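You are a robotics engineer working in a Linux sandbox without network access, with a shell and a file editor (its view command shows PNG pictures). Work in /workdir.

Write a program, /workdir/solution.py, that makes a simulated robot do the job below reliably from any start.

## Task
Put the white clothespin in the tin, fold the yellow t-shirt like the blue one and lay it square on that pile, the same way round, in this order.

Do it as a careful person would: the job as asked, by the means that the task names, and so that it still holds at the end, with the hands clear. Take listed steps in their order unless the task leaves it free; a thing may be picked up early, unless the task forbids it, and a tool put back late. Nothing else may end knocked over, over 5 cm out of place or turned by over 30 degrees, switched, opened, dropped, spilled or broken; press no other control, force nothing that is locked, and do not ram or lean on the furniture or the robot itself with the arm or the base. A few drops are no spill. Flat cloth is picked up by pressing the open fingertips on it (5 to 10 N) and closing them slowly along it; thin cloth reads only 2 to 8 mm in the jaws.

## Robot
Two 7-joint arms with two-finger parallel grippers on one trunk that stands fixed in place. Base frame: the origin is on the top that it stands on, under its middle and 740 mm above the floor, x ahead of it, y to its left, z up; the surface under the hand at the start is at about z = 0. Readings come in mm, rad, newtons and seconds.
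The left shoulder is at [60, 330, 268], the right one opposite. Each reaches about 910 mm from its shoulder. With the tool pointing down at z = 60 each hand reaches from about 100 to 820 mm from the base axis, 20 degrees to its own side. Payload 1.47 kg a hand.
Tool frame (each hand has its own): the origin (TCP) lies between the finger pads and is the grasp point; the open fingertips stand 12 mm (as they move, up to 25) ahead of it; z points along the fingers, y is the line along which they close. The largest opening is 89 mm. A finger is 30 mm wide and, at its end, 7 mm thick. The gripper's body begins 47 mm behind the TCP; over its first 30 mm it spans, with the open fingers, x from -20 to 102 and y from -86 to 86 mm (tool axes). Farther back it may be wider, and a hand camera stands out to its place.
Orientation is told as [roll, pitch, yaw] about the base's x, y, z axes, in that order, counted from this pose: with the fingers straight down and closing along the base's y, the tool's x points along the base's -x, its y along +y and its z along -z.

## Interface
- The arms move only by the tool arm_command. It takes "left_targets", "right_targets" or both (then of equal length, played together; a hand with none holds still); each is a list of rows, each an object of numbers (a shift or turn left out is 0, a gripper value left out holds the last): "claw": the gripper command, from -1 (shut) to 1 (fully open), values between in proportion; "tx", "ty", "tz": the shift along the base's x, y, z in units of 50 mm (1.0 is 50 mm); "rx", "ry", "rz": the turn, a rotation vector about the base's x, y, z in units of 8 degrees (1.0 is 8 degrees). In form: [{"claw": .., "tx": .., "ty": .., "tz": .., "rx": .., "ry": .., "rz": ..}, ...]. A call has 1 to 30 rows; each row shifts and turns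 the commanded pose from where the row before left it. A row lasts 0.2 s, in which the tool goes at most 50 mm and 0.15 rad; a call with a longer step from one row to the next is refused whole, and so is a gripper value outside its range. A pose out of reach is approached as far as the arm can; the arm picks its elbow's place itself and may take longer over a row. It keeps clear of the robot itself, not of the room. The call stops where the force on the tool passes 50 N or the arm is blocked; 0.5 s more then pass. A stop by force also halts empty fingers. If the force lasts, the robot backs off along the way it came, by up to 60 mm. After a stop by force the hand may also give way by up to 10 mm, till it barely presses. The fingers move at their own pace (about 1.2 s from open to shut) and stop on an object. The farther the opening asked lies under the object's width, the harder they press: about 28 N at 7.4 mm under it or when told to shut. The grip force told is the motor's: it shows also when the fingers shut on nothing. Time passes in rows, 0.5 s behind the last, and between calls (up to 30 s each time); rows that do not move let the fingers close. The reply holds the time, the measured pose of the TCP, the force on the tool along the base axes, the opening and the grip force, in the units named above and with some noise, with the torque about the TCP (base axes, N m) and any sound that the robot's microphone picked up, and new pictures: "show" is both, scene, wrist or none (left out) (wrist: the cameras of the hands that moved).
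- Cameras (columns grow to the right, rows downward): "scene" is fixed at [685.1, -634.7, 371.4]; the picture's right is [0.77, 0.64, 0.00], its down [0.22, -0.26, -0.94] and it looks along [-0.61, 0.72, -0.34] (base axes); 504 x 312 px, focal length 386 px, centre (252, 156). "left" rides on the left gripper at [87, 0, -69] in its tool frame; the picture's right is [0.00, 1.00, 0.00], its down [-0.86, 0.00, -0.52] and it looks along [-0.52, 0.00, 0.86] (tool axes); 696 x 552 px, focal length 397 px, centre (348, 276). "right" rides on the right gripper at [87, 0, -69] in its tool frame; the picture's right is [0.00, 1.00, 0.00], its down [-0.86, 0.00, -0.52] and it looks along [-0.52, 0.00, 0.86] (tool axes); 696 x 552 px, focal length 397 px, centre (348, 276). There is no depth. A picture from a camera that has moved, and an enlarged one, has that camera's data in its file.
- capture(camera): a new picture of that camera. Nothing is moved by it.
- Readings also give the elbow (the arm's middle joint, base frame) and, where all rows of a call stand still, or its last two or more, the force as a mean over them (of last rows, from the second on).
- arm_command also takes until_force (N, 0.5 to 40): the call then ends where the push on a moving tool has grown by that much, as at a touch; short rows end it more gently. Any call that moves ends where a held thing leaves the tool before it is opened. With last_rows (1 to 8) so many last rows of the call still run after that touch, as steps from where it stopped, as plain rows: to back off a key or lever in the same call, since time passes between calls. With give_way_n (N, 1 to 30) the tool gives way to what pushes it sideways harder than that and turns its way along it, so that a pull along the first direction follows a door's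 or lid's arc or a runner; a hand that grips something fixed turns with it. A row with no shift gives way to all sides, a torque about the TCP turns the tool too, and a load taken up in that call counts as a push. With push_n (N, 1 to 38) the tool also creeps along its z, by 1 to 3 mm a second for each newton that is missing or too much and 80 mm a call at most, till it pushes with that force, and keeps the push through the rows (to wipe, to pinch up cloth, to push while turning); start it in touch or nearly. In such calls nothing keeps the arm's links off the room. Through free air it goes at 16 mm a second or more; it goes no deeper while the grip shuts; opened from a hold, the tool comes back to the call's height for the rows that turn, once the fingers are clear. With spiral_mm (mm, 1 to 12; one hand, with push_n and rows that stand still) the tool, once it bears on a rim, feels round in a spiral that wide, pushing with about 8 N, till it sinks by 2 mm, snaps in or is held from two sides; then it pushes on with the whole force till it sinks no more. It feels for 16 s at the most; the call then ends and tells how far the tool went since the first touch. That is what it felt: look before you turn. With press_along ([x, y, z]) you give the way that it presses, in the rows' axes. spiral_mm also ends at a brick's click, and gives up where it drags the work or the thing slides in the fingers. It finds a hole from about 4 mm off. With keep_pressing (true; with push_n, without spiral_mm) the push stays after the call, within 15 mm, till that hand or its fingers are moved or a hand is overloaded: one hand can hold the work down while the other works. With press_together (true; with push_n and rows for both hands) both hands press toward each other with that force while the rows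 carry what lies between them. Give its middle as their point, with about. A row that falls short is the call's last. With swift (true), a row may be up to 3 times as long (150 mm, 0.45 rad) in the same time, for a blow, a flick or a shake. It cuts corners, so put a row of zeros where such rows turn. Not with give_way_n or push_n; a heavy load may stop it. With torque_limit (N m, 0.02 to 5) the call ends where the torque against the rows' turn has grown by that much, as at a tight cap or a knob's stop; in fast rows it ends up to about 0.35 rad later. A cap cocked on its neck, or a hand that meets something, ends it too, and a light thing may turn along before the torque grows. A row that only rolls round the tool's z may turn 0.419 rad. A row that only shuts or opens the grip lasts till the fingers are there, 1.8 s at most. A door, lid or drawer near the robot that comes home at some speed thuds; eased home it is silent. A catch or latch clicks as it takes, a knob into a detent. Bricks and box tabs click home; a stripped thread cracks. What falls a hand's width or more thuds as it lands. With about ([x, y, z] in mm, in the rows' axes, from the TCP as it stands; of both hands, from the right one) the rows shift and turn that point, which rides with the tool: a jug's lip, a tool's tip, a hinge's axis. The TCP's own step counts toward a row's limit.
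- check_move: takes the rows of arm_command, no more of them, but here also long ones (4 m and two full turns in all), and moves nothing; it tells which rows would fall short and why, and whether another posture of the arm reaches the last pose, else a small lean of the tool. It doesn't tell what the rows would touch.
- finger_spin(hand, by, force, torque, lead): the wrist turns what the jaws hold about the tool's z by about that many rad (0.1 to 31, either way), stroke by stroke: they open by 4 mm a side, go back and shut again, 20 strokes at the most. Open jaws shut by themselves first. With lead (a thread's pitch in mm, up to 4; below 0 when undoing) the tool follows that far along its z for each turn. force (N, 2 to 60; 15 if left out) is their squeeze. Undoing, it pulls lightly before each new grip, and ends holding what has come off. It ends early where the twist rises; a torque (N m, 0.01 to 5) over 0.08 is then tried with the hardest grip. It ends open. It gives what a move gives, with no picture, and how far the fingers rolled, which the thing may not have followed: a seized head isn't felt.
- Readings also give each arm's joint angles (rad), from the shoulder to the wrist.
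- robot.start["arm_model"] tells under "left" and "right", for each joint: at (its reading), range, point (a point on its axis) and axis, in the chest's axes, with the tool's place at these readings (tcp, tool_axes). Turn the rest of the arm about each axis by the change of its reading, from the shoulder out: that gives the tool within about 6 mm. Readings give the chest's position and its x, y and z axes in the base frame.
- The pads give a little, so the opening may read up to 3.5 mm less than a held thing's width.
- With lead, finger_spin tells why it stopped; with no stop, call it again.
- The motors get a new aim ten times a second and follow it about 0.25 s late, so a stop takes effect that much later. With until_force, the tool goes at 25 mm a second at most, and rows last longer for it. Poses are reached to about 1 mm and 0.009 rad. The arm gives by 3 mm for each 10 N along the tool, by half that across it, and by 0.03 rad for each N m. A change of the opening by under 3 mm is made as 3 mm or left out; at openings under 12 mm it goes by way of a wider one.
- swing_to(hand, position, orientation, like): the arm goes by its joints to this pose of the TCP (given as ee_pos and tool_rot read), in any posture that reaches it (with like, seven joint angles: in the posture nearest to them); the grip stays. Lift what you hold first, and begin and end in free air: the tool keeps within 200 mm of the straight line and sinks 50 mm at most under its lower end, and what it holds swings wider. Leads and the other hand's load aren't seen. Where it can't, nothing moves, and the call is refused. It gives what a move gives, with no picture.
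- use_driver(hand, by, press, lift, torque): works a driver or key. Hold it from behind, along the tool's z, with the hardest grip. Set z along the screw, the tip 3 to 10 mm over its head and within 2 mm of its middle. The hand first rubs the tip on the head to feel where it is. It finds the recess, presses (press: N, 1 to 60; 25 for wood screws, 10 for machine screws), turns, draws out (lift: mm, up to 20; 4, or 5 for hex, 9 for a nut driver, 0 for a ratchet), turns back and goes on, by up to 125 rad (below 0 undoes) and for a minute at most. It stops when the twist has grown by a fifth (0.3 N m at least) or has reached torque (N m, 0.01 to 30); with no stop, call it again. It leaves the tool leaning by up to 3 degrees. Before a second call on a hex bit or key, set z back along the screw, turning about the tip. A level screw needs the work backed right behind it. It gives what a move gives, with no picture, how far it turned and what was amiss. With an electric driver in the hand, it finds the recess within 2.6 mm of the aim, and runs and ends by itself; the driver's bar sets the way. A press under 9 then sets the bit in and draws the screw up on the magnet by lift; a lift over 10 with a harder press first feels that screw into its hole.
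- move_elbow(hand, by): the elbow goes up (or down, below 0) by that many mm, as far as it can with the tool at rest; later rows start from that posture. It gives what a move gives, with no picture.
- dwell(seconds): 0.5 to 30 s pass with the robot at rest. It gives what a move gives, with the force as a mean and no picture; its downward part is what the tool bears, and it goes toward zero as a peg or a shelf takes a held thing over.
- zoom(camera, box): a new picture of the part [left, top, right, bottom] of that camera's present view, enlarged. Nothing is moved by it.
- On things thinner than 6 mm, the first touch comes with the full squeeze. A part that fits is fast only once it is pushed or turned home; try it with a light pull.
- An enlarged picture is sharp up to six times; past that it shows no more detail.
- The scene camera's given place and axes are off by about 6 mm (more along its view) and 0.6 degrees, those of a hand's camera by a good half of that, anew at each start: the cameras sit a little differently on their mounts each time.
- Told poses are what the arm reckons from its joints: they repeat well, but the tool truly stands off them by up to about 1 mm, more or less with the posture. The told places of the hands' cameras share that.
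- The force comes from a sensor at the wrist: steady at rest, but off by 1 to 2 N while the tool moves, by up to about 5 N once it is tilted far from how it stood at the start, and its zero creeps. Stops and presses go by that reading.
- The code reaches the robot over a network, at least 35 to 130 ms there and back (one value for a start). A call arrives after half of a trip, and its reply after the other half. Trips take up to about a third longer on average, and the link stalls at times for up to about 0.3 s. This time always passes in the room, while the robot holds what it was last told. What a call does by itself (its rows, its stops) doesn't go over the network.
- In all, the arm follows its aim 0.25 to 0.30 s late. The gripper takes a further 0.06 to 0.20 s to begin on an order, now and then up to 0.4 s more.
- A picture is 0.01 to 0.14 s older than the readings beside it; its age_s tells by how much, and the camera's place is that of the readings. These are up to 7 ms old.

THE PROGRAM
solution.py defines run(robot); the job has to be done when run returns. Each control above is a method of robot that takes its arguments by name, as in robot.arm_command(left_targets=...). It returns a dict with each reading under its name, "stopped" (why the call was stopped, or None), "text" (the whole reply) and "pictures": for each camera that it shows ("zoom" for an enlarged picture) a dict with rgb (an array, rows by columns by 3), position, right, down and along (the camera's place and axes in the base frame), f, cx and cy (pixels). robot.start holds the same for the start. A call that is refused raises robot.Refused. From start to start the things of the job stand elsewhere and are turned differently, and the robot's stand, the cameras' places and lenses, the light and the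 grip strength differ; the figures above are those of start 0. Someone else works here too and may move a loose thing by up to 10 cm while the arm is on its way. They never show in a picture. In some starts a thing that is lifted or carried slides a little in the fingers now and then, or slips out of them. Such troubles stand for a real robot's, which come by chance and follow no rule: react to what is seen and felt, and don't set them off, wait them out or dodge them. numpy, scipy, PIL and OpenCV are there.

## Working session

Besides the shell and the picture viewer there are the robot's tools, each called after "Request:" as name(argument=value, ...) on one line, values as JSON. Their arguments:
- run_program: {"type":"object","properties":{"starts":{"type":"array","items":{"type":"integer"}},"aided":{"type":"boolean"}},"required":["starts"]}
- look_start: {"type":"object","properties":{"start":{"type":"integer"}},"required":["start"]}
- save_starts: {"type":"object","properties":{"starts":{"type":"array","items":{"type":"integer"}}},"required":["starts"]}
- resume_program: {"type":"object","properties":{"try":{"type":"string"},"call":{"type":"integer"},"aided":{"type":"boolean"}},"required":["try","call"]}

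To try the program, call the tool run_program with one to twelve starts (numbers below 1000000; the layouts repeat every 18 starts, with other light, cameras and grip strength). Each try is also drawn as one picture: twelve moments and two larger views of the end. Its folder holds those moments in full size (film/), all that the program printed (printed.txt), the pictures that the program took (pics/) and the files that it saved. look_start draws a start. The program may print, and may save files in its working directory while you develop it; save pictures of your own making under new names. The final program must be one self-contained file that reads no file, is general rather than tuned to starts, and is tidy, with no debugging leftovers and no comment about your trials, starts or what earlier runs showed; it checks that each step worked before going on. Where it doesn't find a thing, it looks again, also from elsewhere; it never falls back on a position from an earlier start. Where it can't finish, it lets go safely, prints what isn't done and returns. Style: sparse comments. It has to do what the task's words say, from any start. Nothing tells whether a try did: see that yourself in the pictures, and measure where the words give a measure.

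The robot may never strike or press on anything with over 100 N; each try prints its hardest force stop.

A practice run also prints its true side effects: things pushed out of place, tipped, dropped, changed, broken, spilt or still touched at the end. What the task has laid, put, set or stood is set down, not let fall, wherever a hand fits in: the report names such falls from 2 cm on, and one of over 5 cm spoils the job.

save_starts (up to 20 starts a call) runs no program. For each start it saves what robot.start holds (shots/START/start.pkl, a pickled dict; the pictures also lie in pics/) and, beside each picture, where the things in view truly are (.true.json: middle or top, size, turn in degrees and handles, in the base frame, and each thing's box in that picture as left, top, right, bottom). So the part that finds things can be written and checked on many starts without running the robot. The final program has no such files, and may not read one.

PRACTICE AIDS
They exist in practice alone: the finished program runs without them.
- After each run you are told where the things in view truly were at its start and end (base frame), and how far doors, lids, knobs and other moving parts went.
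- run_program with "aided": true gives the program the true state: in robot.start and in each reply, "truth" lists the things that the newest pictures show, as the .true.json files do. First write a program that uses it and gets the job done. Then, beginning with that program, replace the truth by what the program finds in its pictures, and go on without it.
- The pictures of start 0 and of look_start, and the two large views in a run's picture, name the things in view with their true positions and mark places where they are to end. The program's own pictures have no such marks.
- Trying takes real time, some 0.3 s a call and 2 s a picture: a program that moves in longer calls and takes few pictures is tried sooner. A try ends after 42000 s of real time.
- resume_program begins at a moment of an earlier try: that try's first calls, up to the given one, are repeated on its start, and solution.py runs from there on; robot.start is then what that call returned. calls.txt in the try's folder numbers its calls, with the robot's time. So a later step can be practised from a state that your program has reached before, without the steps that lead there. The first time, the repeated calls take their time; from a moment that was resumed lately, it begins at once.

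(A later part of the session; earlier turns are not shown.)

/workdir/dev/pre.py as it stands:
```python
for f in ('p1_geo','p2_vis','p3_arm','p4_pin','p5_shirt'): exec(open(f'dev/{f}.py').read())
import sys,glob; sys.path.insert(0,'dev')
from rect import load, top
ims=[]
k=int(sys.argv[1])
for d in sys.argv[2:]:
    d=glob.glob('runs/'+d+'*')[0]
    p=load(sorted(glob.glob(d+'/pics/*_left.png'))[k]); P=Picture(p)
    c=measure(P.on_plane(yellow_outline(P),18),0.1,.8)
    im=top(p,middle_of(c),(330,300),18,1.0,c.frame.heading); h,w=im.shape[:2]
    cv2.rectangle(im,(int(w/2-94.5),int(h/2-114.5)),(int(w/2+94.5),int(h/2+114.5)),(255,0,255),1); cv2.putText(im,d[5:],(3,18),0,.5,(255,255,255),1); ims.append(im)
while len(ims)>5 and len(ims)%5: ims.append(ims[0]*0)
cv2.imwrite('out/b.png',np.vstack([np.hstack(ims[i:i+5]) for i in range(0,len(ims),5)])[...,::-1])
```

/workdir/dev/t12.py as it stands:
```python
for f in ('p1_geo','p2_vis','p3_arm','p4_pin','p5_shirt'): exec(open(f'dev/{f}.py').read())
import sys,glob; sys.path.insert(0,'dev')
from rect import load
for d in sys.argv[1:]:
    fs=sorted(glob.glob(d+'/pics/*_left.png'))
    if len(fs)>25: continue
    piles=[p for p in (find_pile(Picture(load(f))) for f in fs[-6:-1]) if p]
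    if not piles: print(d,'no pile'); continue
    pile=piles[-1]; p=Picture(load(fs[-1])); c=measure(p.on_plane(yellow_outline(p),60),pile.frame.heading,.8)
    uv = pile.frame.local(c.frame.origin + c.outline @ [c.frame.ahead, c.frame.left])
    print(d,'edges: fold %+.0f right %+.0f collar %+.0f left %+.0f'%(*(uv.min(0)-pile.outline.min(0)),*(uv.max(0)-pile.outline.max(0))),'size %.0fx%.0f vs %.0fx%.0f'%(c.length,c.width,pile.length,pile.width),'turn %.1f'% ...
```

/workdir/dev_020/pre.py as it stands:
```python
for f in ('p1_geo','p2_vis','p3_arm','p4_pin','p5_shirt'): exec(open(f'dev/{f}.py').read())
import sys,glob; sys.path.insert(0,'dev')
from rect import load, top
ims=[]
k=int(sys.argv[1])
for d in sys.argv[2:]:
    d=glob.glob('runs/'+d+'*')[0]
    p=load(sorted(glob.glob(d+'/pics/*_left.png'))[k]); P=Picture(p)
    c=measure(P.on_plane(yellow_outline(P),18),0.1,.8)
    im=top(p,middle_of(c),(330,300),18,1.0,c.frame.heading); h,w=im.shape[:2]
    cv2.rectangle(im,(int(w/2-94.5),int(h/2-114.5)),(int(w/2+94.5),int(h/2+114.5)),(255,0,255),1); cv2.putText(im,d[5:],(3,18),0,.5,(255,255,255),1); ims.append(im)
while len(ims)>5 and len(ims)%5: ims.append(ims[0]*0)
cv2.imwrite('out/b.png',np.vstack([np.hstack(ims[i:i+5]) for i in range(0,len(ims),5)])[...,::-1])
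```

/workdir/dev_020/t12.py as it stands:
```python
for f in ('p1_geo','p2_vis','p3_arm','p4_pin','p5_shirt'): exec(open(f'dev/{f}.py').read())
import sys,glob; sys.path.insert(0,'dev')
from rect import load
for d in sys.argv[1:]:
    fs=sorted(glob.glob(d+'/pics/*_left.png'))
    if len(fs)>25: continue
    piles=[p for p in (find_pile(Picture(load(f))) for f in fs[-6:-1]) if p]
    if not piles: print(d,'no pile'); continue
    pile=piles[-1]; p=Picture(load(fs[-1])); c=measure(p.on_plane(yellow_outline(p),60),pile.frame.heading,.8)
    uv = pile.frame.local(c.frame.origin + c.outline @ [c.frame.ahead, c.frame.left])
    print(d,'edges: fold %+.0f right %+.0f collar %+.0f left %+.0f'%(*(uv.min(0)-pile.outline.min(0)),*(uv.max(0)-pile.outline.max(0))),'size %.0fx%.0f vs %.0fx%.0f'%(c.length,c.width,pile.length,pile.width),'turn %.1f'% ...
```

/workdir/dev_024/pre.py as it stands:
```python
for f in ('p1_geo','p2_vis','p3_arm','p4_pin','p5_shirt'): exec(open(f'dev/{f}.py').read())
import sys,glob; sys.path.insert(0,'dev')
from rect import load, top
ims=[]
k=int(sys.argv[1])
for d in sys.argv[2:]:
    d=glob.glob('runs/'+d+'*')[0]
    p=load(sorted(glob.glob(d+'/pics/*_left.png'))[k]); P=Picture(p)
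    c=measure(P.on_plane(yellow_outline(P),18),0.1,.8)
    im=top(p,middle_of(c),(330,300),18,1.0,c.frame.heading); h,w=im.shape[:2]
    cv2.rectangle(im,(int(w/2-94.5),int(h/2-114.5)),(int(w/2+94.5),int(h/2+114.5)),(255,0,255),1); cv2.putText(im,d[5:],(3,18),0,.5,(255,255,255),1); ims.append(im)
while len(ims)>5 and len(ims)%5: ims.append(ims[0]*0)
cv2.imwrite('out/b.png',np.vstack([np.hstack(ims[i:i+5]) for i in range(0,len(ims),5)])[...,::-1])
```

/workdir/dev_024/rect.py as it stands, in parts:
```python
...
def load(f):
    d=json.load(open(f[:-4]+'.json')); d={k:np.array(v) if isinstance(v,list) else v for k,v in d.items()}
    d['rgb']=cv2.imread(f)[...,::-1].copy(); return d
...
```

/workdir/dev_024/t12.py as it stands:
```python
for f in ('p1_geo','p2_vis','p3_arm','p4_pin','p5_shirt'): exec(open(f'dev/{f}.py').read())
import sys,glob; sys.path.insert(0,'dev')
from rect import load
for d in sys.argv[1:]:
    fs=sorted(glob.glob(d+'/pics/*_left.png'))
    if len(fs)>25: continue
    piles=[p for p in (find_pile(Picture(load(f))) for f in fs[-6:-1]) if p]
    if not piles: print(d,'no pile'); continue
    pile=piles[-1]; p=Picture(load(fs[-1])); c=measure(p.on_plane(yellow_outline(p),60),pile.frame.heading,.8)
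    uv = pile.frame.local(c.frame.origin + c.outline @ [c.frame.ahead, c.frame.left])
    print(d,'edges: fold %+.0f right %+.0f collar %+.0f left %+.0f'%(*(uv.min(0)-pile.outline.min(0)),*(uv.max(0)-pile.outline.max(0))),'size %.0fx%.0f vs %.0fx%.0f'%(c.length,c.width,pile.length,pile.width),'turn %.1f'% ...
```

View /workdir/runs/025_start212/film.png

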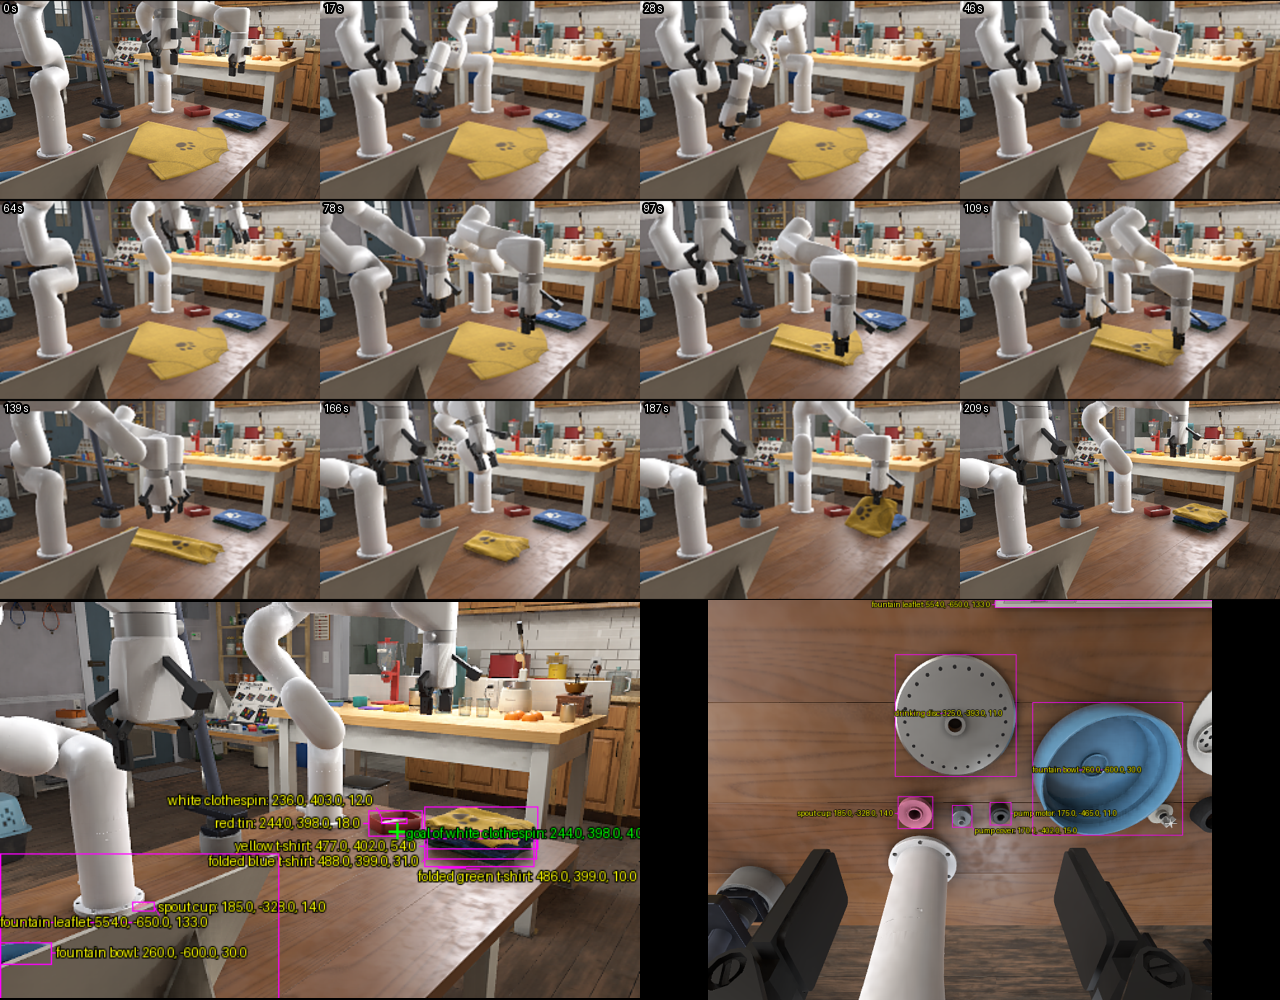

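Request:
run_program(starts=[209,210,211,213,214,215,50021,73456,123457,400003,777777,987654])

```text
start 209: the program ran to its end; ended at 206 s after 108 calls; force stops 0; side effects: none; picture: runs/026_start209/film.png
truly, at the start (base frame, mm): white clothespin middle [354.0, -19.0, 8.0], turned -9.0 degrees; tin top [117.0, 554.0, 4.0], turned -95.0 degrees; yellow t-shirt middle [416.0, 261.0, 2.0], its own corners (two of the hem, then the upper outer ends) [[166.0, 398.0, 2.0], [207.0, 67.0, 2.0], [561.0, 24.0, 3.0], [500.0, 525.0, 3.0]], the middle of its top edge [618.0, 285.0, 2.0], 100% lying open; drinking disc middle [375.0, -143.0, 11.0], turned -90.0 degrees; folded blue t-shirt middle [505.0, 663.0, 31.0], turned -94.0 degrees; folded green t-shirt middle [503.0, 663.0, 10.0], turned -97.0 degrees; spout cup middle [235.0, -78.0, 14.0], turned -90.0 degrees; pump cover middle [220.0, -152.0, 15.0], turned -90.0 degrees; red tin middle [117.0, 554.0, 18.0], turned -95.0 degrees; pump motor middle [225.0, -215.0, 11.0], turned -90.0 degrees
truly, at the end (base frame, mm): white clothespin middle [108.0, 555.0, 12.0], turned 85.0 degrees; tin top [117.0, 554.0, 4.0], turned -95.0 degrees; yellow t-shirt middle [494.0, 665.0, 54.0], its own corners (two of the hem, then the upper outer ends) [[591.0, 672.0, 53.0], [587.0, 635.0, 49.0], [547.0, 712.0, 54.0], [541.0, 657.0, 53.0]], the middle of its top edge [605.0, 656.0, 46.0], 26% lying open; fountain bowl middle [310.0, -350.0, 30.0], turned -90.0 degrees; filter holder middle [375.0, -560.0, 11.0], turned -65.0 degrees; foam sleeve middle [225.0, -563.0, 13.0], turned -90.0 degrees; pump motor middle [225.0, -215.0, 11.0], turned -90.0 degrees; drinking disc middle [375.0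, -143.0, 11.0], turned -90.0 degrees; pink clothespin middle [144.0, 562.0, 12.0], turned -92.0 degrees; pump cover middle [220.0, -152.0, 15.0], turned -90.0 degrees; charcoal cartridge middle [225.0, -642.0, 8.0], turned -90.0 degrees; red tin middle [117.0, 554.0, 18.0], turned -95.0 degrees

start 210: the program ran to its end; ended at 216 s after 136 calls; force stops 0; side effects: none; picture: runs/026_start210/film.png
truly, at the start (base frame, mm): white clothespin middle [241.0, -373.0, 8.0], turned 173.0 degrees; yellow t-shirt middle [416.0, -89.0, 2.0], its own corners (two of the hem, then the upper outer ends) [[166.0, 48.0, 2.0], [206.0, -283.0, 2.0], [561.0, -326.0, 3.0], [499.0, 175.0, 3.0]], the middle of its top edge [617.0, -65.0, 2.0], 100% lying open; fountain bowl middle [310.0, -700.0, 30.0], turned -90.0 degrees; pump motor middle [225.0, -565.0, 11.0], turned -90.0 degrees; foam sleeve middle [225.0, -913.0, 13.0], turned -90.0 degrees; folded blue t-shirt middle [509.0, 299.0, 31.0], turned -82.0 degrees; pump cover middle [220.0, -502.0, 15.0], turned -90.0 degrees; red tin middle [278.0, 208.0, 18.0], turned -66.0 degrees; folded green t-shirt middle [509.0, 307.0, 10.0], turned -84.0 degrees; charcoal cartridge middle [225.0, -992.0, 8.0], turned -90.0 degrees; spout cup middle [235.0, -428.0, 14.0], turned -90.0 degrees; filter holder middle [375.0, -910.0, 11.0], turned -65.0 degrees; drinking disc middle [375.0, -493.0, 11.0], turned -90.0 degrees
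truly, at the end (base frame, mm): white clothespin middle [269.0, 202.0, 12.0], turned 114.0 degrees; tin top [278.0, 208.0, 4.0], turned -66.0 degrees; yellow t-shirt middle [497.0, 298.0, 53.0], its own corners (two of the hem, then the upper outer ends) [[584.0, 349.0, 47.0], [590.0, 272.0, 48.0], [541.0, 312.0, 59.0], [549.0, 313.0, 59.0]], the middle of its top edge [608.0, 315.0, 43.0], 28% lying open; spout cup middle [236.0, -431.0, 14.0], turned -91.0 degrees; drinking disc middle [375.0, -493.0, 11.0], turned -90.0 degrees; folded blue t-shirt middle [509.0, 300.0, 31.0], turned -82.0 degrees; pump cover middle [220.0, -502.0, 15.0], turned -90.0 degrees; pink clothespin middle [298.0, 228.0, 12.0], turned -63.0 degrees; folded green t-shirt middle [509.0, 307.0, 10.0], turned -84.0 degrees; red tin middle [278.0, 208.0, 18.0], turned -66.0 degrees; pump motor middle [225.0, -565.0, 11.0], turned -90.0 degrees; fountain bowl middle [310.0, -700.0, 30.0], turned -90.0 degrees

start 211: the program ran to its end; ended at 235 s after 130 calls; force stops 0; side effects: none; picture: runs/026_start211/film.png
truly, at the start (base frame, mm): white clothespin middle [127.0, -146.0, 8.0], turned -7.0 degrees; tin top [223.0, 310.0, 4.0], turned -86.0 degrees; yellow t-shirt middle [416.0, 61.0, 2.0], its own corners (two of the hem, then the upper outer ends) [[166.0, 198.0, 2.0], [207.0, -133.0, 2.0], [561.0, -176.0, 3.0], [499.0, 325.0, 3.0]], the middle of its top edge [617.0, 85.0, 2.0], 100% lying open; folded blue t-shirt middle [498.0, 461.0, 31.0], turned -79.0 degrees; folded green t-shirt middle [498.0, 470.0, 10.0], turned -82.0 degrees; red tin middle [223.0, 310.0, 18.0], turned -86.0 degrees; spout cup middle [235.0, -278.0, 14.0], turned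 -90.0 degrees; drinking disc middle [375.0, -343.0, 11.0], turned -90.0 degrees
truly, at the end (base frame, mm): white clothespin middle [214.0, 308.0, 12.0], turned 94.0 degrees; tin top [223.0, 310.0, 4.0], turned -86.0 degrees; yellow t-shirt middle [487.0, 453.0, 56.0], its own corners (two of the hem, then the upper outer ends) [[549.0, 505.0, 46.0], [587.0, 408.0, 43.0], [543.0, 479.0, 60.0], [522.0, 506.0, 47.0]], the middle of its top edge [592.0, 483.0, 43.0], 27% lying open; drinking disc middle [375.0, -343.0, 11.0], turned -90.0 degrees; folded blue t-shirt middle [498.0, 461.0, 31.0], turned -79.0 degrees; pink clothespin middle [248.0, 322.0, 12.0], turned -83.0 degrees; pump motor middle [225.0, -415.0, 11.0], turned -90.0 degrees; pump cover middle [220.0, -352.0, 15.0], turned -90.0 degrees; fountain bowl middle [310.0, -550.0, 30.0], turned -90.0 degrees; spout cup middle [235.0, -278.0, 14.0], turned -90.0 degrees; red tin middle [223.0, 310.0, 18.0], turned -86.0 degrees; folded green t-shirt middle [498.0, 470.0, 10.0], turned -82.0 degrees

start 213: the program ran to its end; ended at 196 s after 107 calls; force stops 0; side effects: none; picture: runs/026_start213/film.png
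truly, at the start (base frame, mm): white clothespin middle [235.0, -2.0, 8.0], turned -25.0 degrees; tin top [174.0, 594.0, 4.0], turned -95.0 degrees; yellow t-shirt middle [416.0, 261.0, 2.0], its own corners (two of the hem, then the upper outer ends) [[166.0, 398.0, 2.0], [207.0, 67.0, 2.0], [561.0, 24.0, 3.0], [500.0, 525.0, 3.0]], the middle of its top edge [618.0, 285.0, 2.0], 100% lying open; spout cup middle [235.0, -78.0, 14.0], turned -90.0 degrees; drinking disc middle [375.0, -143.0, 11.0], turned -90.0 degrees; pump cover middle [220.0, -152.0, 15.0], turned -90.0 degrees; folded blue t-shirt middle [463.0, 655.0, 31.0], turned -99.0 degrees; folded green t-shirt middle [461.0, 653.0, 10.0], turned -102.0 degrees; red tin middle [174.0, 594.0, 18.0], turned -95.0 degrees; pump motor middle [225.0, -215.0, 11.0], turned -90.0 degrees
truly, at the end (base frame, mm): white clothespin middle [165.0, 597.0, 12.0], turned 84.0 degrees; tin top [174.0, 594.0, 4.0], turned -95.0 degrees; yellow t-shirt middle [452.0, 655.0, 54.0], its own corners (two of the hem, then the upper outer ends) [[547.0, 665.0, 49.0], [536.0, 597.0, 49.0], [512.0, 647.0, 57.0], [506.0, 703.0, 51.0]], the middle of its top edge [560.0, 649.0, 43.0], 28% lying open; fountain bowl middle [310.0, -350.0, 30.0], turned -90.0 degrees; filter holder middle [375.0, -560.0, 11.0], turned -65.0 degrees; foam sleeve middle [225.0, -563.0, 13.0], turned -90.0 degrees; pump motor middle [225.0, -215.0, 11.0], turned -90.0 degrees; pink clothespin middle [201.0, 602.0, 12.0], turned -92.0 degrees; folded blue t-shirt middle [463.0, 655.0, 31.0], turned -99.0 degrees; drinking disc middle [375.0, -143.0, 11.0], turned -90.0 degrees; red tin middle [174.0, 594.0, 18.0], turned -95.0 degrees; pump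 cover middle [220.0, -152.0, 15.0], turned -90.0 degrees; charcoal cartridge middle [225.0, -642.0, 8.0], turned -90.0 degrees

start 214: the program ran to its end; ended at 193 s after 117 calls; force stops 0; side effects: none; picture: runs/026_start214/film.png
truly, at the start (base frame, mm): white clothespin middle [73.0, -89.0, 8.0], turned 149.0 degrees; yellow t-shirt middle [416.0, 61.0, 2.0], its own corners (two of the hem, then the upper outer ends) [[166.0, 198.0, 2.0], [206.0, -133.0, 2.0], [561.0, -176.0, 3.0], [500.0, 325.0, 3.0]], the middle of its top edge [618.0, 85.0, 2.0], 100% lying open; pink clothespin middle [230.0, 391.0, 12.0], turned -73.0 degrees; red tin middle [207.0, 375.0, 18.0], turned -76.0 degrees; folded blue t-shirt middle [464.0, 468.0, 31.0], turned -91.0 degrees; folded green t-shirt middle [463.0, 470.0, 10.0], turned -94.0 degrees
truly, at the end (base frame, mm): white clothespin middle [197.0, 374.0, 12.0], turned -77.0 degrees; tin top [207.0, 375.0, 4.0], turned -76.0 degrees; yellow t-shirt middle [454.0, 468.0, 54.0], its own corners (two of the hem, then the upper outer ends) [[550.0, 488.0, 48.0], [547.0, 430.0, 48.0], [506.0, 471.0, 53.0], [497.0, 524.0, 51.0]], the middle of its top edge [563.0, 477.0, 43.0], 28% lying open; folded blue t-shirt middle [464.0, 468.0, 31.0], turned -91.0 degrees; drinking disc middle [375.0, -343.0, 11.0], turned -90.0 degrees; pink clothespin middle [230.0, 391.0, 12.0], turned -73.0 degrees; pump motor middle [225.0, -415.0, 11.0], turned -90.0 degrees; pump cover middle [220.0, -352.0, 15.0], turned -90.0 degrees; folded green t-shirt middle [463.0, 470.0, 10.0], turned -94.0 degrees; fountain bowl middle [310.0, -550.0, 30.0], turned -90.0 degrees; red tin middle [207.0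, 375.0, 18.0], turned -76.0 degrees; spout cup middle [235.0, -278.0, 14.0], turned -90.0 degrees

start 215: the program ran to its end; ended at 212 s after 110 calls; force stops 0; side effects: none; picture: runs/026_start215/film.png
truly, at the start (base frame, mm): white clothespin middle [160.0, 77.0, 8.0], turned -104.0 degrees; tin top [179.0, 563.0, 4.0], turned -86.0 degrees; yellow t-shirt middle [416.0, 261.0, 2.0], its own corners (two of the hem, then the upper outer ends) [[166.0, 398.0, 2.0], [207.0, 67.0, 2.0], [561.0, 24.0, 3.0], [499.0, 525.0, 3.0]], the middle of its top edge [617.0, 285.0, 2.0], 100% lying open; drinking disc middle [375.0, -143.0, 11.0], turned -90.0 degrees; spout cup middle [235.0, -78.0, 14.0], turned -90.0 degrees; red tin middle [179.0, 563.0, 18.0], turned -86.0 degrees; folded blue t-shirt middle [493.0, 658.0, 31.0], turned -94.0 degrees; folded green t-shirt middle [492.0, 657.0, 10.0], turned -96.0 degrees; pump cover middle [220.0, -152.0, 15.0], turned -90.0 degrees; pump motor middle [225.0, -215.0, 11.0], turned -90.0 degrees
truly, at the end (base frame, mm): white clothespin middle [170.0, 564.0, 12.0], turned 95.0 degrees; tin top [179.0, 563.0, 4.0], turned -86.0 degrees; yellow t-shirt middle [487.0, 661.0, 54.0], its own corners (two of the hem, then the upper outer ends) [[583.0, 676.0, 49.0], [587.0, 631.0, 47.0], [529.0, 720.0, 52.0], [535.0, 652.0, 52.0]], the middle of its top edge [593.0, 657.0, 44.0], 26% lying open; fountain bowl middle [310.0, -350.0, 30.0], turned -90.0 degrees; fountain leaflet middle [604.0, -400.0, 133.0], turned -90.0 degrees; filter holder middle [375.0, -560.0, 11.0], turned -65.0 degrees; foam sleeve middle [225.0, -563.0, 13.0], turned -90.0 degrees; pump motor middle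 [225.0, -215.0, 11.0], turned -90.0 degrees; pink clothespin middle [204.0, 575.0, 12.0], turned -83.0 degrees; red tin middle [179.0, 563.0, 18.0], turned -86.0 degrees; drinking disc middle [375.0, -143.0, 11.0], turned -90.0 degrees; pump cover middle [220.0, -152.0, 15.0], turned -90.0 degrees; folded blue t-shirt middle [493.0, 658.0, 31.0], turned -94.0 degrees; charcoal cartridge middle [225.0, -642.0, 8.0], turned -90.0 degrees; folded green t-shirt middle [492.0, 657.0, 10.0], turned -96.0 degrees

start 50021: the program ran to its end; ended at 204 s after 108 calls; force stops 0; side effects: none; picture: runs/026_start50021/film.png
truly, at the start (base frame, mm): white clothespin middle [160.0, 77.0, 8.0], turned -104.0 degrees; yellow t-shirt middle [416.0, 261.0, 2.0], its own corners (two of the hem, then the upper outer ends) [[166.0, 398.0, 2.0], [207.0, 67.0, 2.0], [561.0, 24.0, 3.0], [499.0, 525.0, 3.0]], the middle of its top edge [617.0, 285.0, 2.0], 100% lying open; folded blue t-shirt middle [493.0, 658.0, 31.0], turned -94.0 degrees; folded green t-shirt middle [492.0, 657.0, 10.0], turned -96.0 degrees; drinking disc middle [375.0, -143.0, 11.0], turned -90.0 degrees; spout cup middle [235.0, -78.0, 14.0], turned -90.0 degrees; red tin middle [179.0, 563.0, 18.0], turned -86.0 degrees; pump cover middle [220.0, -152.0, 15.0], turned -90.0 degrees
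truly, at the end (base frame, mm): white clothespin middle [170.0, 562.0, 12.0], turned 94.0 degrees; tin top [179.0, 563.0, 4.0], turned -86.0 degrees; yellow t-shirt middle [484.0, 658.0, 53.0], its own corners (two of the hem, then the upper outer ends) [[576.0, 679.0, 55.0], [575.0, 615.0, 50.0], [526.0, 652.0, 65.0], [534.0, 703.0, 51.0]], the middle of its top edge [593.0, 660.0, 43.0], 28% lying open; fountain bowl middle [310.0, -350.0, 30.0], turned -90.0 degrees; fountain leaflet middle [604.0, -400.0, 133.0], turned -90.0 degrees; filter holder middle [375.0, -560.0, 11.0], turned -65.0 degrees; foam sleeve middle [225.0, -563.0, 13.0], turned -90.0 degrees; pump motor middle [225.0, -215.0, 11.0], turned -90.0 degrees; pink clothespin middle [204.0, 575.0, 12.0], turned -83.0 degrees; red tin middle [179.0, 563.0, 18.0], turned -86.0 degrees; drinking disc middle [375.0, -143.0, 11.0], turned -90.0 degrees; pump cover middle [220.0, -152.0, 15.0], turned -90.0 degrees; folded blue t-shirt middle [493.0, 658.0, 31.0], turned -94.0 degrees; charcoal cartridge middle [225.0, -642.0, 8.0], turned -90.0 degrees; folded green t-shirt middle [492.0, 657.0, 10.0], turned -96.0 degrees

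start 73456: the program ran to its end; ended at 199 s after 115 calls; force stops 0; side effects: none; picture: runs/026_start73456/film.png
truly, at the start (base frame, mm): white clothespin middle [73.0, -89.0, 8.0], turned 149.0 degrees; tin top [207.0, 375.0, 4.0], turned -76.0 degrees; yellow t-shirt middle [416.0, 61.0, 2.0], its own corners (two of the hem, then the upper outer ends) [[166.0, 198.0, 2.0], [207.0, -133.0, 2.0], [561.0, -176.0, 3.0], [499.0, 325.0, 3.0]], the middle of its top edge [617.0, 85.0, 2.0], 100% lying open; folded blue t-shirt middle [464.0, 469.0, 31.0], turned -91.0 degrees; folded green t-shirt middle [462.0, 470.0, 10.0], turned -94.0 degrees; red tin middle [207.0, 375.0, 18.0], turned -76.0 degrees
truly, at the end (base frame, mm): white clothespin middle [199.0, 372.0, 12.0], turned -75.0 degrees; tin top [207.0, 375.0, 4.0], turned -76.0 degrees; yellow t-shirt middle [453.0, 470.0, 54.0], its own corners (two of the hem, then the upper outer ends) [[551.0, 515.0, 53.0], [547.0, 455.0, 51.0], [500.0, 476.0, 59.0], [488.0, 500.0, 56.0]], the middle of its top edge [565.0, 473.0, 43.0], 26% lying open; drinking disc middle [375.0, -343.0, 11.0], turned -90.0 degrees; pink clothespin middle [230.0, 391.0, 12.0], turned -73.0 degrees; pump motor middle [225.0, -415.0, 11.0], turned -90.0 degrees; pump cover middle [220.0, -352.0, 15.0], turned -90.0 degrees; fountain bowl middle [310.0, -550.0, 30.0], turned -90.0 degrees; red tin middle [207.0, 375.0, 18.0], turned -76.0 degrees; spout cup middle [235.0, -278.0, 14.0], turned -90.0 degrees

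start 123457: the program ran to its end; ended at 194 s after 114 calls; force stops 0; side effects: none; picture: runs/026_start123457/film.png
truly, at the start (base frame, mm): white clothespin middle [127.0, -146.0, 8.0], turned -7.0 degrees; tin top [223.0, 310.0, 4.0], turned -86.0 degrees; yellow t-shirt middle [416.0, 61.0, 2.0], its own corners (two of the hem, then the upper outer ends) [[166.0, 198.0, 2.0], [206.0, -133.0, 2.0], [561.0, -176.0, 3.0], [500.0, 325.0, 3.0]], the middle of its top edge [618.0, 85.0, 2.0], 100% lying open; folded blue t-shirt middle [499.0, 461.0, 31.0], turned -79.0 degrees; folded green t-shirt middle [498.0, 470.0, 10.0], turned -82.0 degrees; red tin middle [223.0, 310.0, 18.0], turned -86.0 degrees; spout cup middle [235.0, -278.0, 14.0], turned -90.0 degrees; drinking disc middle [375.0, -343.0, 11.0], turned -90.0 degrees; pump cover middle [220.0, -352.0, 15.0], turned -90.0 degrees
truly, at the end (base frame, mm): white clothespin middle [214.0, 308.0, 12.0], turned 94.0 degrees; tin top [223.0, 310.0, 4.0], turned -86.0 degrees; yellow t-shirt middle [491.0, 460.0, 53.0], its own corners (two of the hem, then the upper outer ends) [[581.0, 512.0, 48.0], [592.0, 452.0, 54.0], [545.0, 469.0, 61.0], [525.0, 516.0, 51.0]], the middle of its top edge [593.0, 492.0, 45.0], 29% lying open; drinking disc middle [375.0, -343.0, 11.0], turned -90.0 degrees; folded blue t-shirt middle [499.0, 461.0, 31.0], turned -79.0 degrees; pink clothespin middle [248.0, 322.0, 12.0], turned -83.0 degrees; pump motor middle [225.0, -415.0, 11.0], turned -90.0 degrees; pump cover middle [220.0, -352.0, 15.0], turned -90.0 degrees; fountain bowl middle [310.0, -550.0, 30.0], turned -90.0 degrees; spout cup middle [235.0, -278.0, 14.0], turned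 -90.0 degrees; red tin middle [223.0, 310.0, 18.0], turned -86.0 degrees; folded green t-shirt middle [498.0, 470.0, 10.0], turned -82.0 degrees

start 400003: the program ran to its end; ended at 219 s after 141 calls; force stops 0; side effects: none; picture: runs/026_start400003/film.png
truly, at the start (base frame, mm): white clothespin middle [323.0, -314.0, 8.0], turned 24.0 degrees; yellow t-shirt middle [366.0, -89.0, 2.0], its own corners (two of the hem, then the upper outer ends) [[116.0, 48.0, 2.0], [156.0, -283.0, 2.0], [511.0, -326.0, 3.0], [449.0, 175.0, 3.0]], the middle of its top edge [567.0, -65.0, 2.0], 100% lying open; folded blue t-shirt middle [407.0, 299.0, 31.0], turned -75.0 degrees; drinking disc middle [325.0, -493.0, 11.0], turned -90.0 degrees; spout cup middle [185.0, -428.0, 14.0], turned -90.0 degrees; folded green t-shirt middle [405.0, 308.0, 10.0], turned -78.0 degrees; pump cover middle [170.0, -502.0, 15.0], turned -90.0 degrees
truly, at the end (base frame, mm): white clothespin middle [54.0, 165.0, 12.0], turned 109.0 degrees; tin top [62.0, 167.0, 4.0], turned -71.0 degrees; yellow t-shirt middle [399.0, 299.0, 54.0], its own corners (two of the hem, then the upper outer ends) [[480.0, 344.0, 57.0], [496.0, 311.0, 56.0], [457.0, 277.0, 50.0], [446.0, 325.0, 65.0]], the middle of its top edge [499.0, 328.0, 47.0], 27% lying open; folded blue t-shirt middle [407.0, 299.0, 31.0], turned -75.0 degrees; folded green t-shirt middle [405.0, 308.0, 10.0], turned -78.0 degrees; drinking disc middle [325.0, -493.0, 11.0], turned -90.0 degrees; spout cup middle [185.0, -428.0, 14.0], turned -90.0 degrees; pump cover middle [170.0, -502.0, 15.0], turned -90.0 degrees; pump motor middle [175.0, -565.0, 11.0], turned -90.0 degrees; fountain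 bowl middle [260.0, -700.0, 30.0], turned -90.0 degrees

start 777777: the program ran to its end; ended at 210 s after 108 calls; force stops 0; side effects: none; picture: runs/026_start777777/film.png
truly, at the start (base frame, mm): white clothespin middle [235.0, -2.0, 8.0], turned -25.0 degrees; tin top [174.0, 594.0, 4.0], turned -95.0 degrees; yellow t-shirt middle [416.0, 261.0, 2.0], its own corners (two of the hem, then the upper outer ends) [[166.0, 398.0, 2.0], [207.0, 67.0, 2.0], [561.0, 24.0, 3.0], [500.0, 525.0, 3.0]], the middle of its top edge [618.0, 285.0, 2.0], 100% lying open; folded blue t-shirt middle [463.0, 655.0, 31.0], turned -99.0 degrees; drinking disc middle [375.0, -143.0, 11.0], turned -90.0 degrees; folded green t-shirt middle [461.0, 653.0, 10.0], turned -102.0 degrees; spout cup middle [235.0, -78.0, 14.0], turned -90.0 degrees; red tin middle [174.0, 594.0, 18.0], turned -95.0 degrees; pump cover middle [220.0, -152.0, 15.0], turned -90.0 degrees; pump motor middle [225.0, -215.0, 11.0], turned -90.0 degrees
truly, at the end (base frame, mm): white clothespin middle [166.0, 599.0, 12.0], turned 86.0 degrees; tin top [174.0, 594.0, 4.0], turned -95.0 degrees; yellow t-shirt middle [454.0, 657.0, 52.0], its own corners (two of the hem, then the upper outer ends) [[552.0, 675.0, 49.0], [546.0, 602.0, 48.0], [506.0, 657.0, 51.0], [508.0, 700.0, 51.0]], the middle of its top edge [559.0, 652.0, 43.0], 28% lying open; fountain bowl middle [310.0, -350.0, 30.0], turned -90.0 degrees; fountain leaflet middle [604.0, -400.0, 133.0], turned -90.0 degrees; filter holder middle [375.0, -560.0, 11.0], turned -65.0 degrees; foam sleeve middle [225.0, -563.0, 13.0], turned -90.0 degrees; pump motor middle [225.0, -215.0, 11.0], turned -90.0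 degrees; pink clothespin middle [201.0, 602.0, 12.0], turned -92.0 degrees; folded blue t-shirt middle [463.0, 655.0, 31.0], turned -99.0 degrees; drinking disc middle [375.0, -143.0, 11.0], turned -90.0 degrees; red tin middle [174.0, 594.0, 18.0], turned -95.0 degrees; pump cover middle [220.0, -152.0, 15.0], turned -90.0 degrees; charcoal cartridge middle [225.0, -642.0, 8.0], turned -90.0 degrees

start 987654: the program ran to its end; ended at 224 s after 134 calls; force stops 0; side effects: none; picture: runs/026_start987654/film.png
truly, at the start (base frame, mm): white clothespin middle [241.0, -373.0, 8.0], turned 173.0 degrees; tin top [278.0, 208.0, 4.0], turned -66.0 degrees; yellow t-shirt middle [416.0, -89.0, 2.0], its own corners (two of the hem, then the upper outer ends) [[166.0, 48.0, 2.0], [206.0, -283.0, 2.0], [561.0, -326.0, 3.0], [499.0, 175.0, 3.0]], the middle of its top edge [617.0, -65.0, 2.0], 100% lying open; drinking disc middle [375.0, -493.0, 11.0], turned -90.0 degrees; folded blue t-shirt middle [509.0, 299.0, 31.0], turned -82.0 degrees; spout cup middle [235.0, -428.0, 14.0], turned -90.0 degrees; folded green t-shirt middle [509.0, 307.0, 10.0], turned -84.0 degrees; pink clothespin middle [298.0, 228.0, 12.0], turned -63.0 degrees; red tin middle [278.0, 208.0, 18.0], turned -66.0 degrees; pump cover middle [220.0, -502.0, 15.0], turned -90.0 degrees
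truly, at the end (base frame, mm): white clothespin middle [271.0, 206.0, 12.0], turned 113.0 degrees; tin top [278.0, 208.0, 4.0], turned -66.0 degrees; yellow t-shirt middle [503.0, 297.0, 54.0], its own corners (two of the hem, then the upper outer ends) [[595.0, 379.0, 53.0], [606.0, 289.0, 48.0], [558.0, 259.0, 51.0], [542.0, 272.0, 60.0]], the middle of its top edge [610.0, 320.0, 43.0], 27% lying open; spout cup middle [233.0, -437.0, 14.0], turned -89.0 degrees; drinking disc middle [375.0, -493.0, 11.0], turned -90.0 degrees; folded blue t-shirt middle [509.0, 299.0, 31.0], turned -82.0 degrees; pump cover middle [220.0, -502.0, 15.0], turned -90.0 degrees; pink clothespin middle [299.0, 228.0, 12.0], turned -63.0 degrees; folded green t-shirt middle [509.0, 307.0, 10.0], turned -84.0 degrees; red tin middle [278.0, 208.0, 18.0], turned -66.0 degrees; pump motor middle [225.0, -565.0, 11.0], turned -90.0 degrees; fountain bowl middle [310.0, -700.0, 30.0], turned -90.0 degrees
```

```bash
cd /workdir; cmp solution.py dev/solution_025.py && echo same; python3 dev/t12.py runs/026*; python3 dev/pre.py -1 026_start209 026_start210 026_start211 026_start213 026_start214 026_start215 026_start50021 026_start73456 026_start123457 026_start400003 026_start777777 026_start987654; for d in runs/026*; do echo $d $(cat $d/printed.txt | wc -c) $(ls $d/pics/*.png | wc -l); done
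```

```text
same
runs/026_start123457 edges: fold -2 right -14 collar +7 left +15 size 228x198 vs 219x177 turn 0.6 fill 0.86
runs/026_start209 edges: fold -7 right -7 collar +4 left +3 size 225x177 vs 214x174 turn -2.2 fill 0.87
runs/026_start210 edges: fold -7 right -13 collar +7 left +11 size 232x186 vs 217x176 turn -0.9 fill 0.85
runs/026_start211 edges: fold -2 right -15 collar +1 left +4 size 219x186 vs 215x174 turn -1.8 fill 0.87
runs/026_start213 edges: fold -7 right -21 collar +2 left +7 size 226x191 vs 217x175 turn -3.6 fill 0.84
runs/026_start214 edges: fold -4 right -13 collar +4 left +8 size 225x188 vs 216x175 turn -1.8 fill 0.87
runs/026_start215 edges: fold -1 right +1 collar +7 left +11 size 219x174 vs 213x173 turn 2.3 fill 0.87
runs/026_start400003 edges: fold -3 right -2 collar +7 left +13 size 221x177 vs 212x172 turn 0.8 fill 0.85
runs/026_start50021 edges: fold -6 right -19 collar +3 left +12 size 220x184 vs 212x171 turn -1.0 fill 0.85
runs/026_start73456 edges: fold -4 right -6 collar +7 left +4 size 226x180 vs 216x175 turn -1.1 fill 0.87
runs/026_start777777 edges: fold -3 right -19 collar +2 left +12 size 220x195 vs 215x174 turn -0.5 fill 0.86
runs/026_start987654 edges: fold +1 right -3 collar +11 left +12 size 221x179 vs 213x173 turn 2.4 fill 0.87
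runs/026_start123457 0 21
runs/026_start209 0 20
runs/026_start210 0 26
runs/026_start211 0 21
runs/026_start213 0 19
runs/026_start214 0 20
runs/026_start215 0 19
runs/026_start400003 0 24
runs/026_start50021 0 19
runs/026_start73456 0 20
runs/026_start777777 0 19
runs/026_start987654 0 26
```

View /workdir/out/b.png

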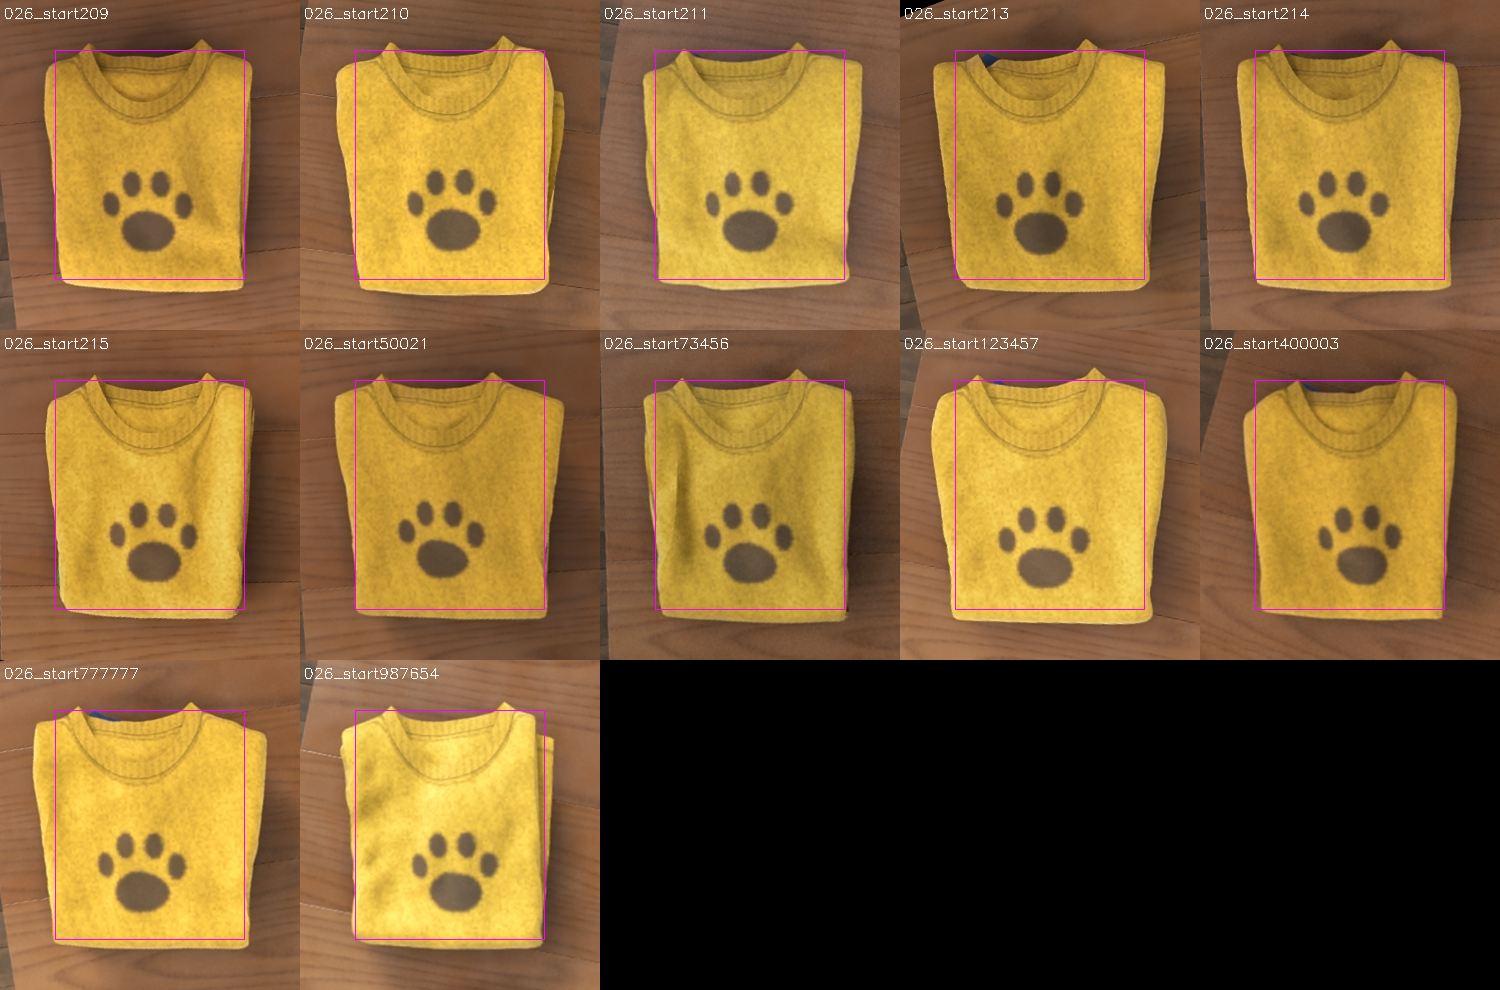

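```bash
cd /workdir; head -62 runs/026_start987654/calls.txt | cut -c1-150; ls runs/026_start987654/pics/*.png | xargs -n1 basename | tr '\n' ' '; cat dev/montage.py
```

```text
1 5.7 s arm_command
2 5.8 s capture
3 5.9 s capture
4 7.6 s arm_command
5 7.6 s check_move
6 11.0 s arm_command
7 11.1 s capture
8 11.2 s check_move
9 11.3 s check_move
10 11.4 s check_move
11 16.3 s arm_command
12 16.4 s capture
13 16.5 s check_move
14 17.9 s arm_command
15 18.0 s capture
16 19.6 s arm_command
17 21.6 s arm_command
18 23.0 s arm_command
19 24.0 s arm_command
20 25.0 s arm_command
21 28.8 s arm_command
22 28.9 s capture
23 29.0 s capture
24 31.1 s arm_command
25 31.2 s check_move
26 34.5 s arm_command
27 34.6 s capture
28 34.7 s check_move
29 39.2 s arm_command
30 39.3 s capture
31 39.5 s check_move
32 42.3 s arm_command
33 42.4 s capture
34 43.8 s arm_command
35 46.2 s arm_command
36 47.6 s arm_command
37 48.9 s arm_command
38 49.0 s check_move
39 53.5 s arm_command
40 53.5 s capture
41 54.5 s arm_command
42 56.7 s arm_command
43 58.6 s arm_command
44 59.8 s arm_command
45 61.2 s arm_command
46 62.2 s arm_command
47 62.3 s check_move
48 65.8 s arm_command
49 65.8 s capture
50 69.9 s arm_command
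51 70.0 s capture
52 74.0 s arm_command
53 74.1 s check_move
54 76.1 s arm_command
55 76.2 s capture
56 79.7 s arm_command
57 79.7 s capture
58 83.0 s arm_command
59 83.1 s check_move
60 86.1 s arm_command
61 86.1 s capture
62 86.2 s check_move
000_left.png 000_right.png 000_scene.png 003_left.png 004_right.png 009_right.png 015_right.png 018_right.png 027_left.png 028_right.png 033_left.png 036_left.png 040_left.png 049_left.png 060_left.png 062_left.png 067_left.png 070_left.png 075_left.png 078_left.png 101_left.png 117_left.png 134_left.png 137_left.png 140_left.png 162_left.png import pickle,sys,numpy as np,cv2
def tile(n):
    s=pickle.load(open(f'shots/{n}/start.pkl','rb'))
    P=s['pictures']
    a=cv2.resize(P['scene']['rgb'],(646,400));b=cv2.resize(P['right']['rgb'],(504,400),interpolation=cv2.INTER_AREA);c=cv2.resize(P['left']['rgb'],(504,400),interpolation=cv2.INTER_AREA)
    t=np.hstack([a,b,c]).copy()
    cv2.putText(t,str(n),(5,30),0,1,(255,0,255),2)
    return t
ns=[int(a) for a in sys.argv[2:]]
cv2.imwrite(sys.argv[1],np.vstack([tile(n) for n in ns])[...,::-1])
```

```bash
cd /workdir; python3 - <<'E'
import cv2,numpy as np,json
def row(d,fs): 
    out=[]
    for f in fs:
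        im=cv2.resize(cv2.imread(f'runs/{d}/pics/{f}.png'),(464,368)); cv2.putText(im,d[4:]+' '+f,(4,20),0,.6,(255,0,255),2); out.append(im)
    return np.hstack(out)
import glob,os
print([os.path.basename(f) for f in sorted(glob.glob('runs/026_start210/pics/*.png'))][:14])
print([os.path.basename(f) for f in sorted(glob.glob('runs/026_start400003/pics/*.png'))])
cv2.imwrite('out/a.png',row('026_start987654',['015_right','018_right','040_left']))
for f in ['015_right','018_right','040_left']:
    j=json.load(open(f'runs/026_start987654/pics/{f}.json')); print(f,{k:np.round(v,2).tolist() for k,v in j.items() if k in('position','along','right')})
E
ls runs/026_start987654 runs/026_start987654/film
```

```text
['000_left.png', '000_right.png', '000_scene.png', '003_left.png', '004_right.png', '009_right.png', '015_right.png', '019_right.png', '028_left.png', '029_right.png', '034_left.png', '042_left.png', '045_left.png', '054_left.png']
['000_left.png', '000_right.png', '000_scene.png', '003_left.png', '004_right.png', '010_right.png', '013_right.png', '017_right.png', '032_right.png', '045_right.png', '048_left.png', '053_left.png', '055_left.png', '060_left.png', '064_left.png', '086_left.png', '102_left.png', '120_left.png', '123_left.png', '127_left.png', '139_left.png', '142_left.png', '146_left.png', '168_left.png']
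015_right {'position': [300.0, -389.2, 242.8], 'right': [-0.24, -0.97, -0.0], 'along': [-0.37, 0.09, -0.92]}
018_right {'position': [328.7, -382.7, 165.1], 'right': [-0.12, -0.99, 0.0], 'along': [-0.52, 0.06, -0.85]}
040_left {'position': [330.3, -373.3, 163.9], 'right': [-0.13, -0.98, 0.12], 'along': [-0.53, -0.03, -0.85]}
runs/026_start987654:
calls.txt
film
film.png
pics
printed.txt
solution.py

runs/026_start987654/film:
00_0s.png
01_16s.png
02_29s.png
03_48s.png
04_66s.png
05_86s.png
06_99s.png
07_117s.png
08_146s.png
09_174s.png
10_195s.png
11_224s.png
```

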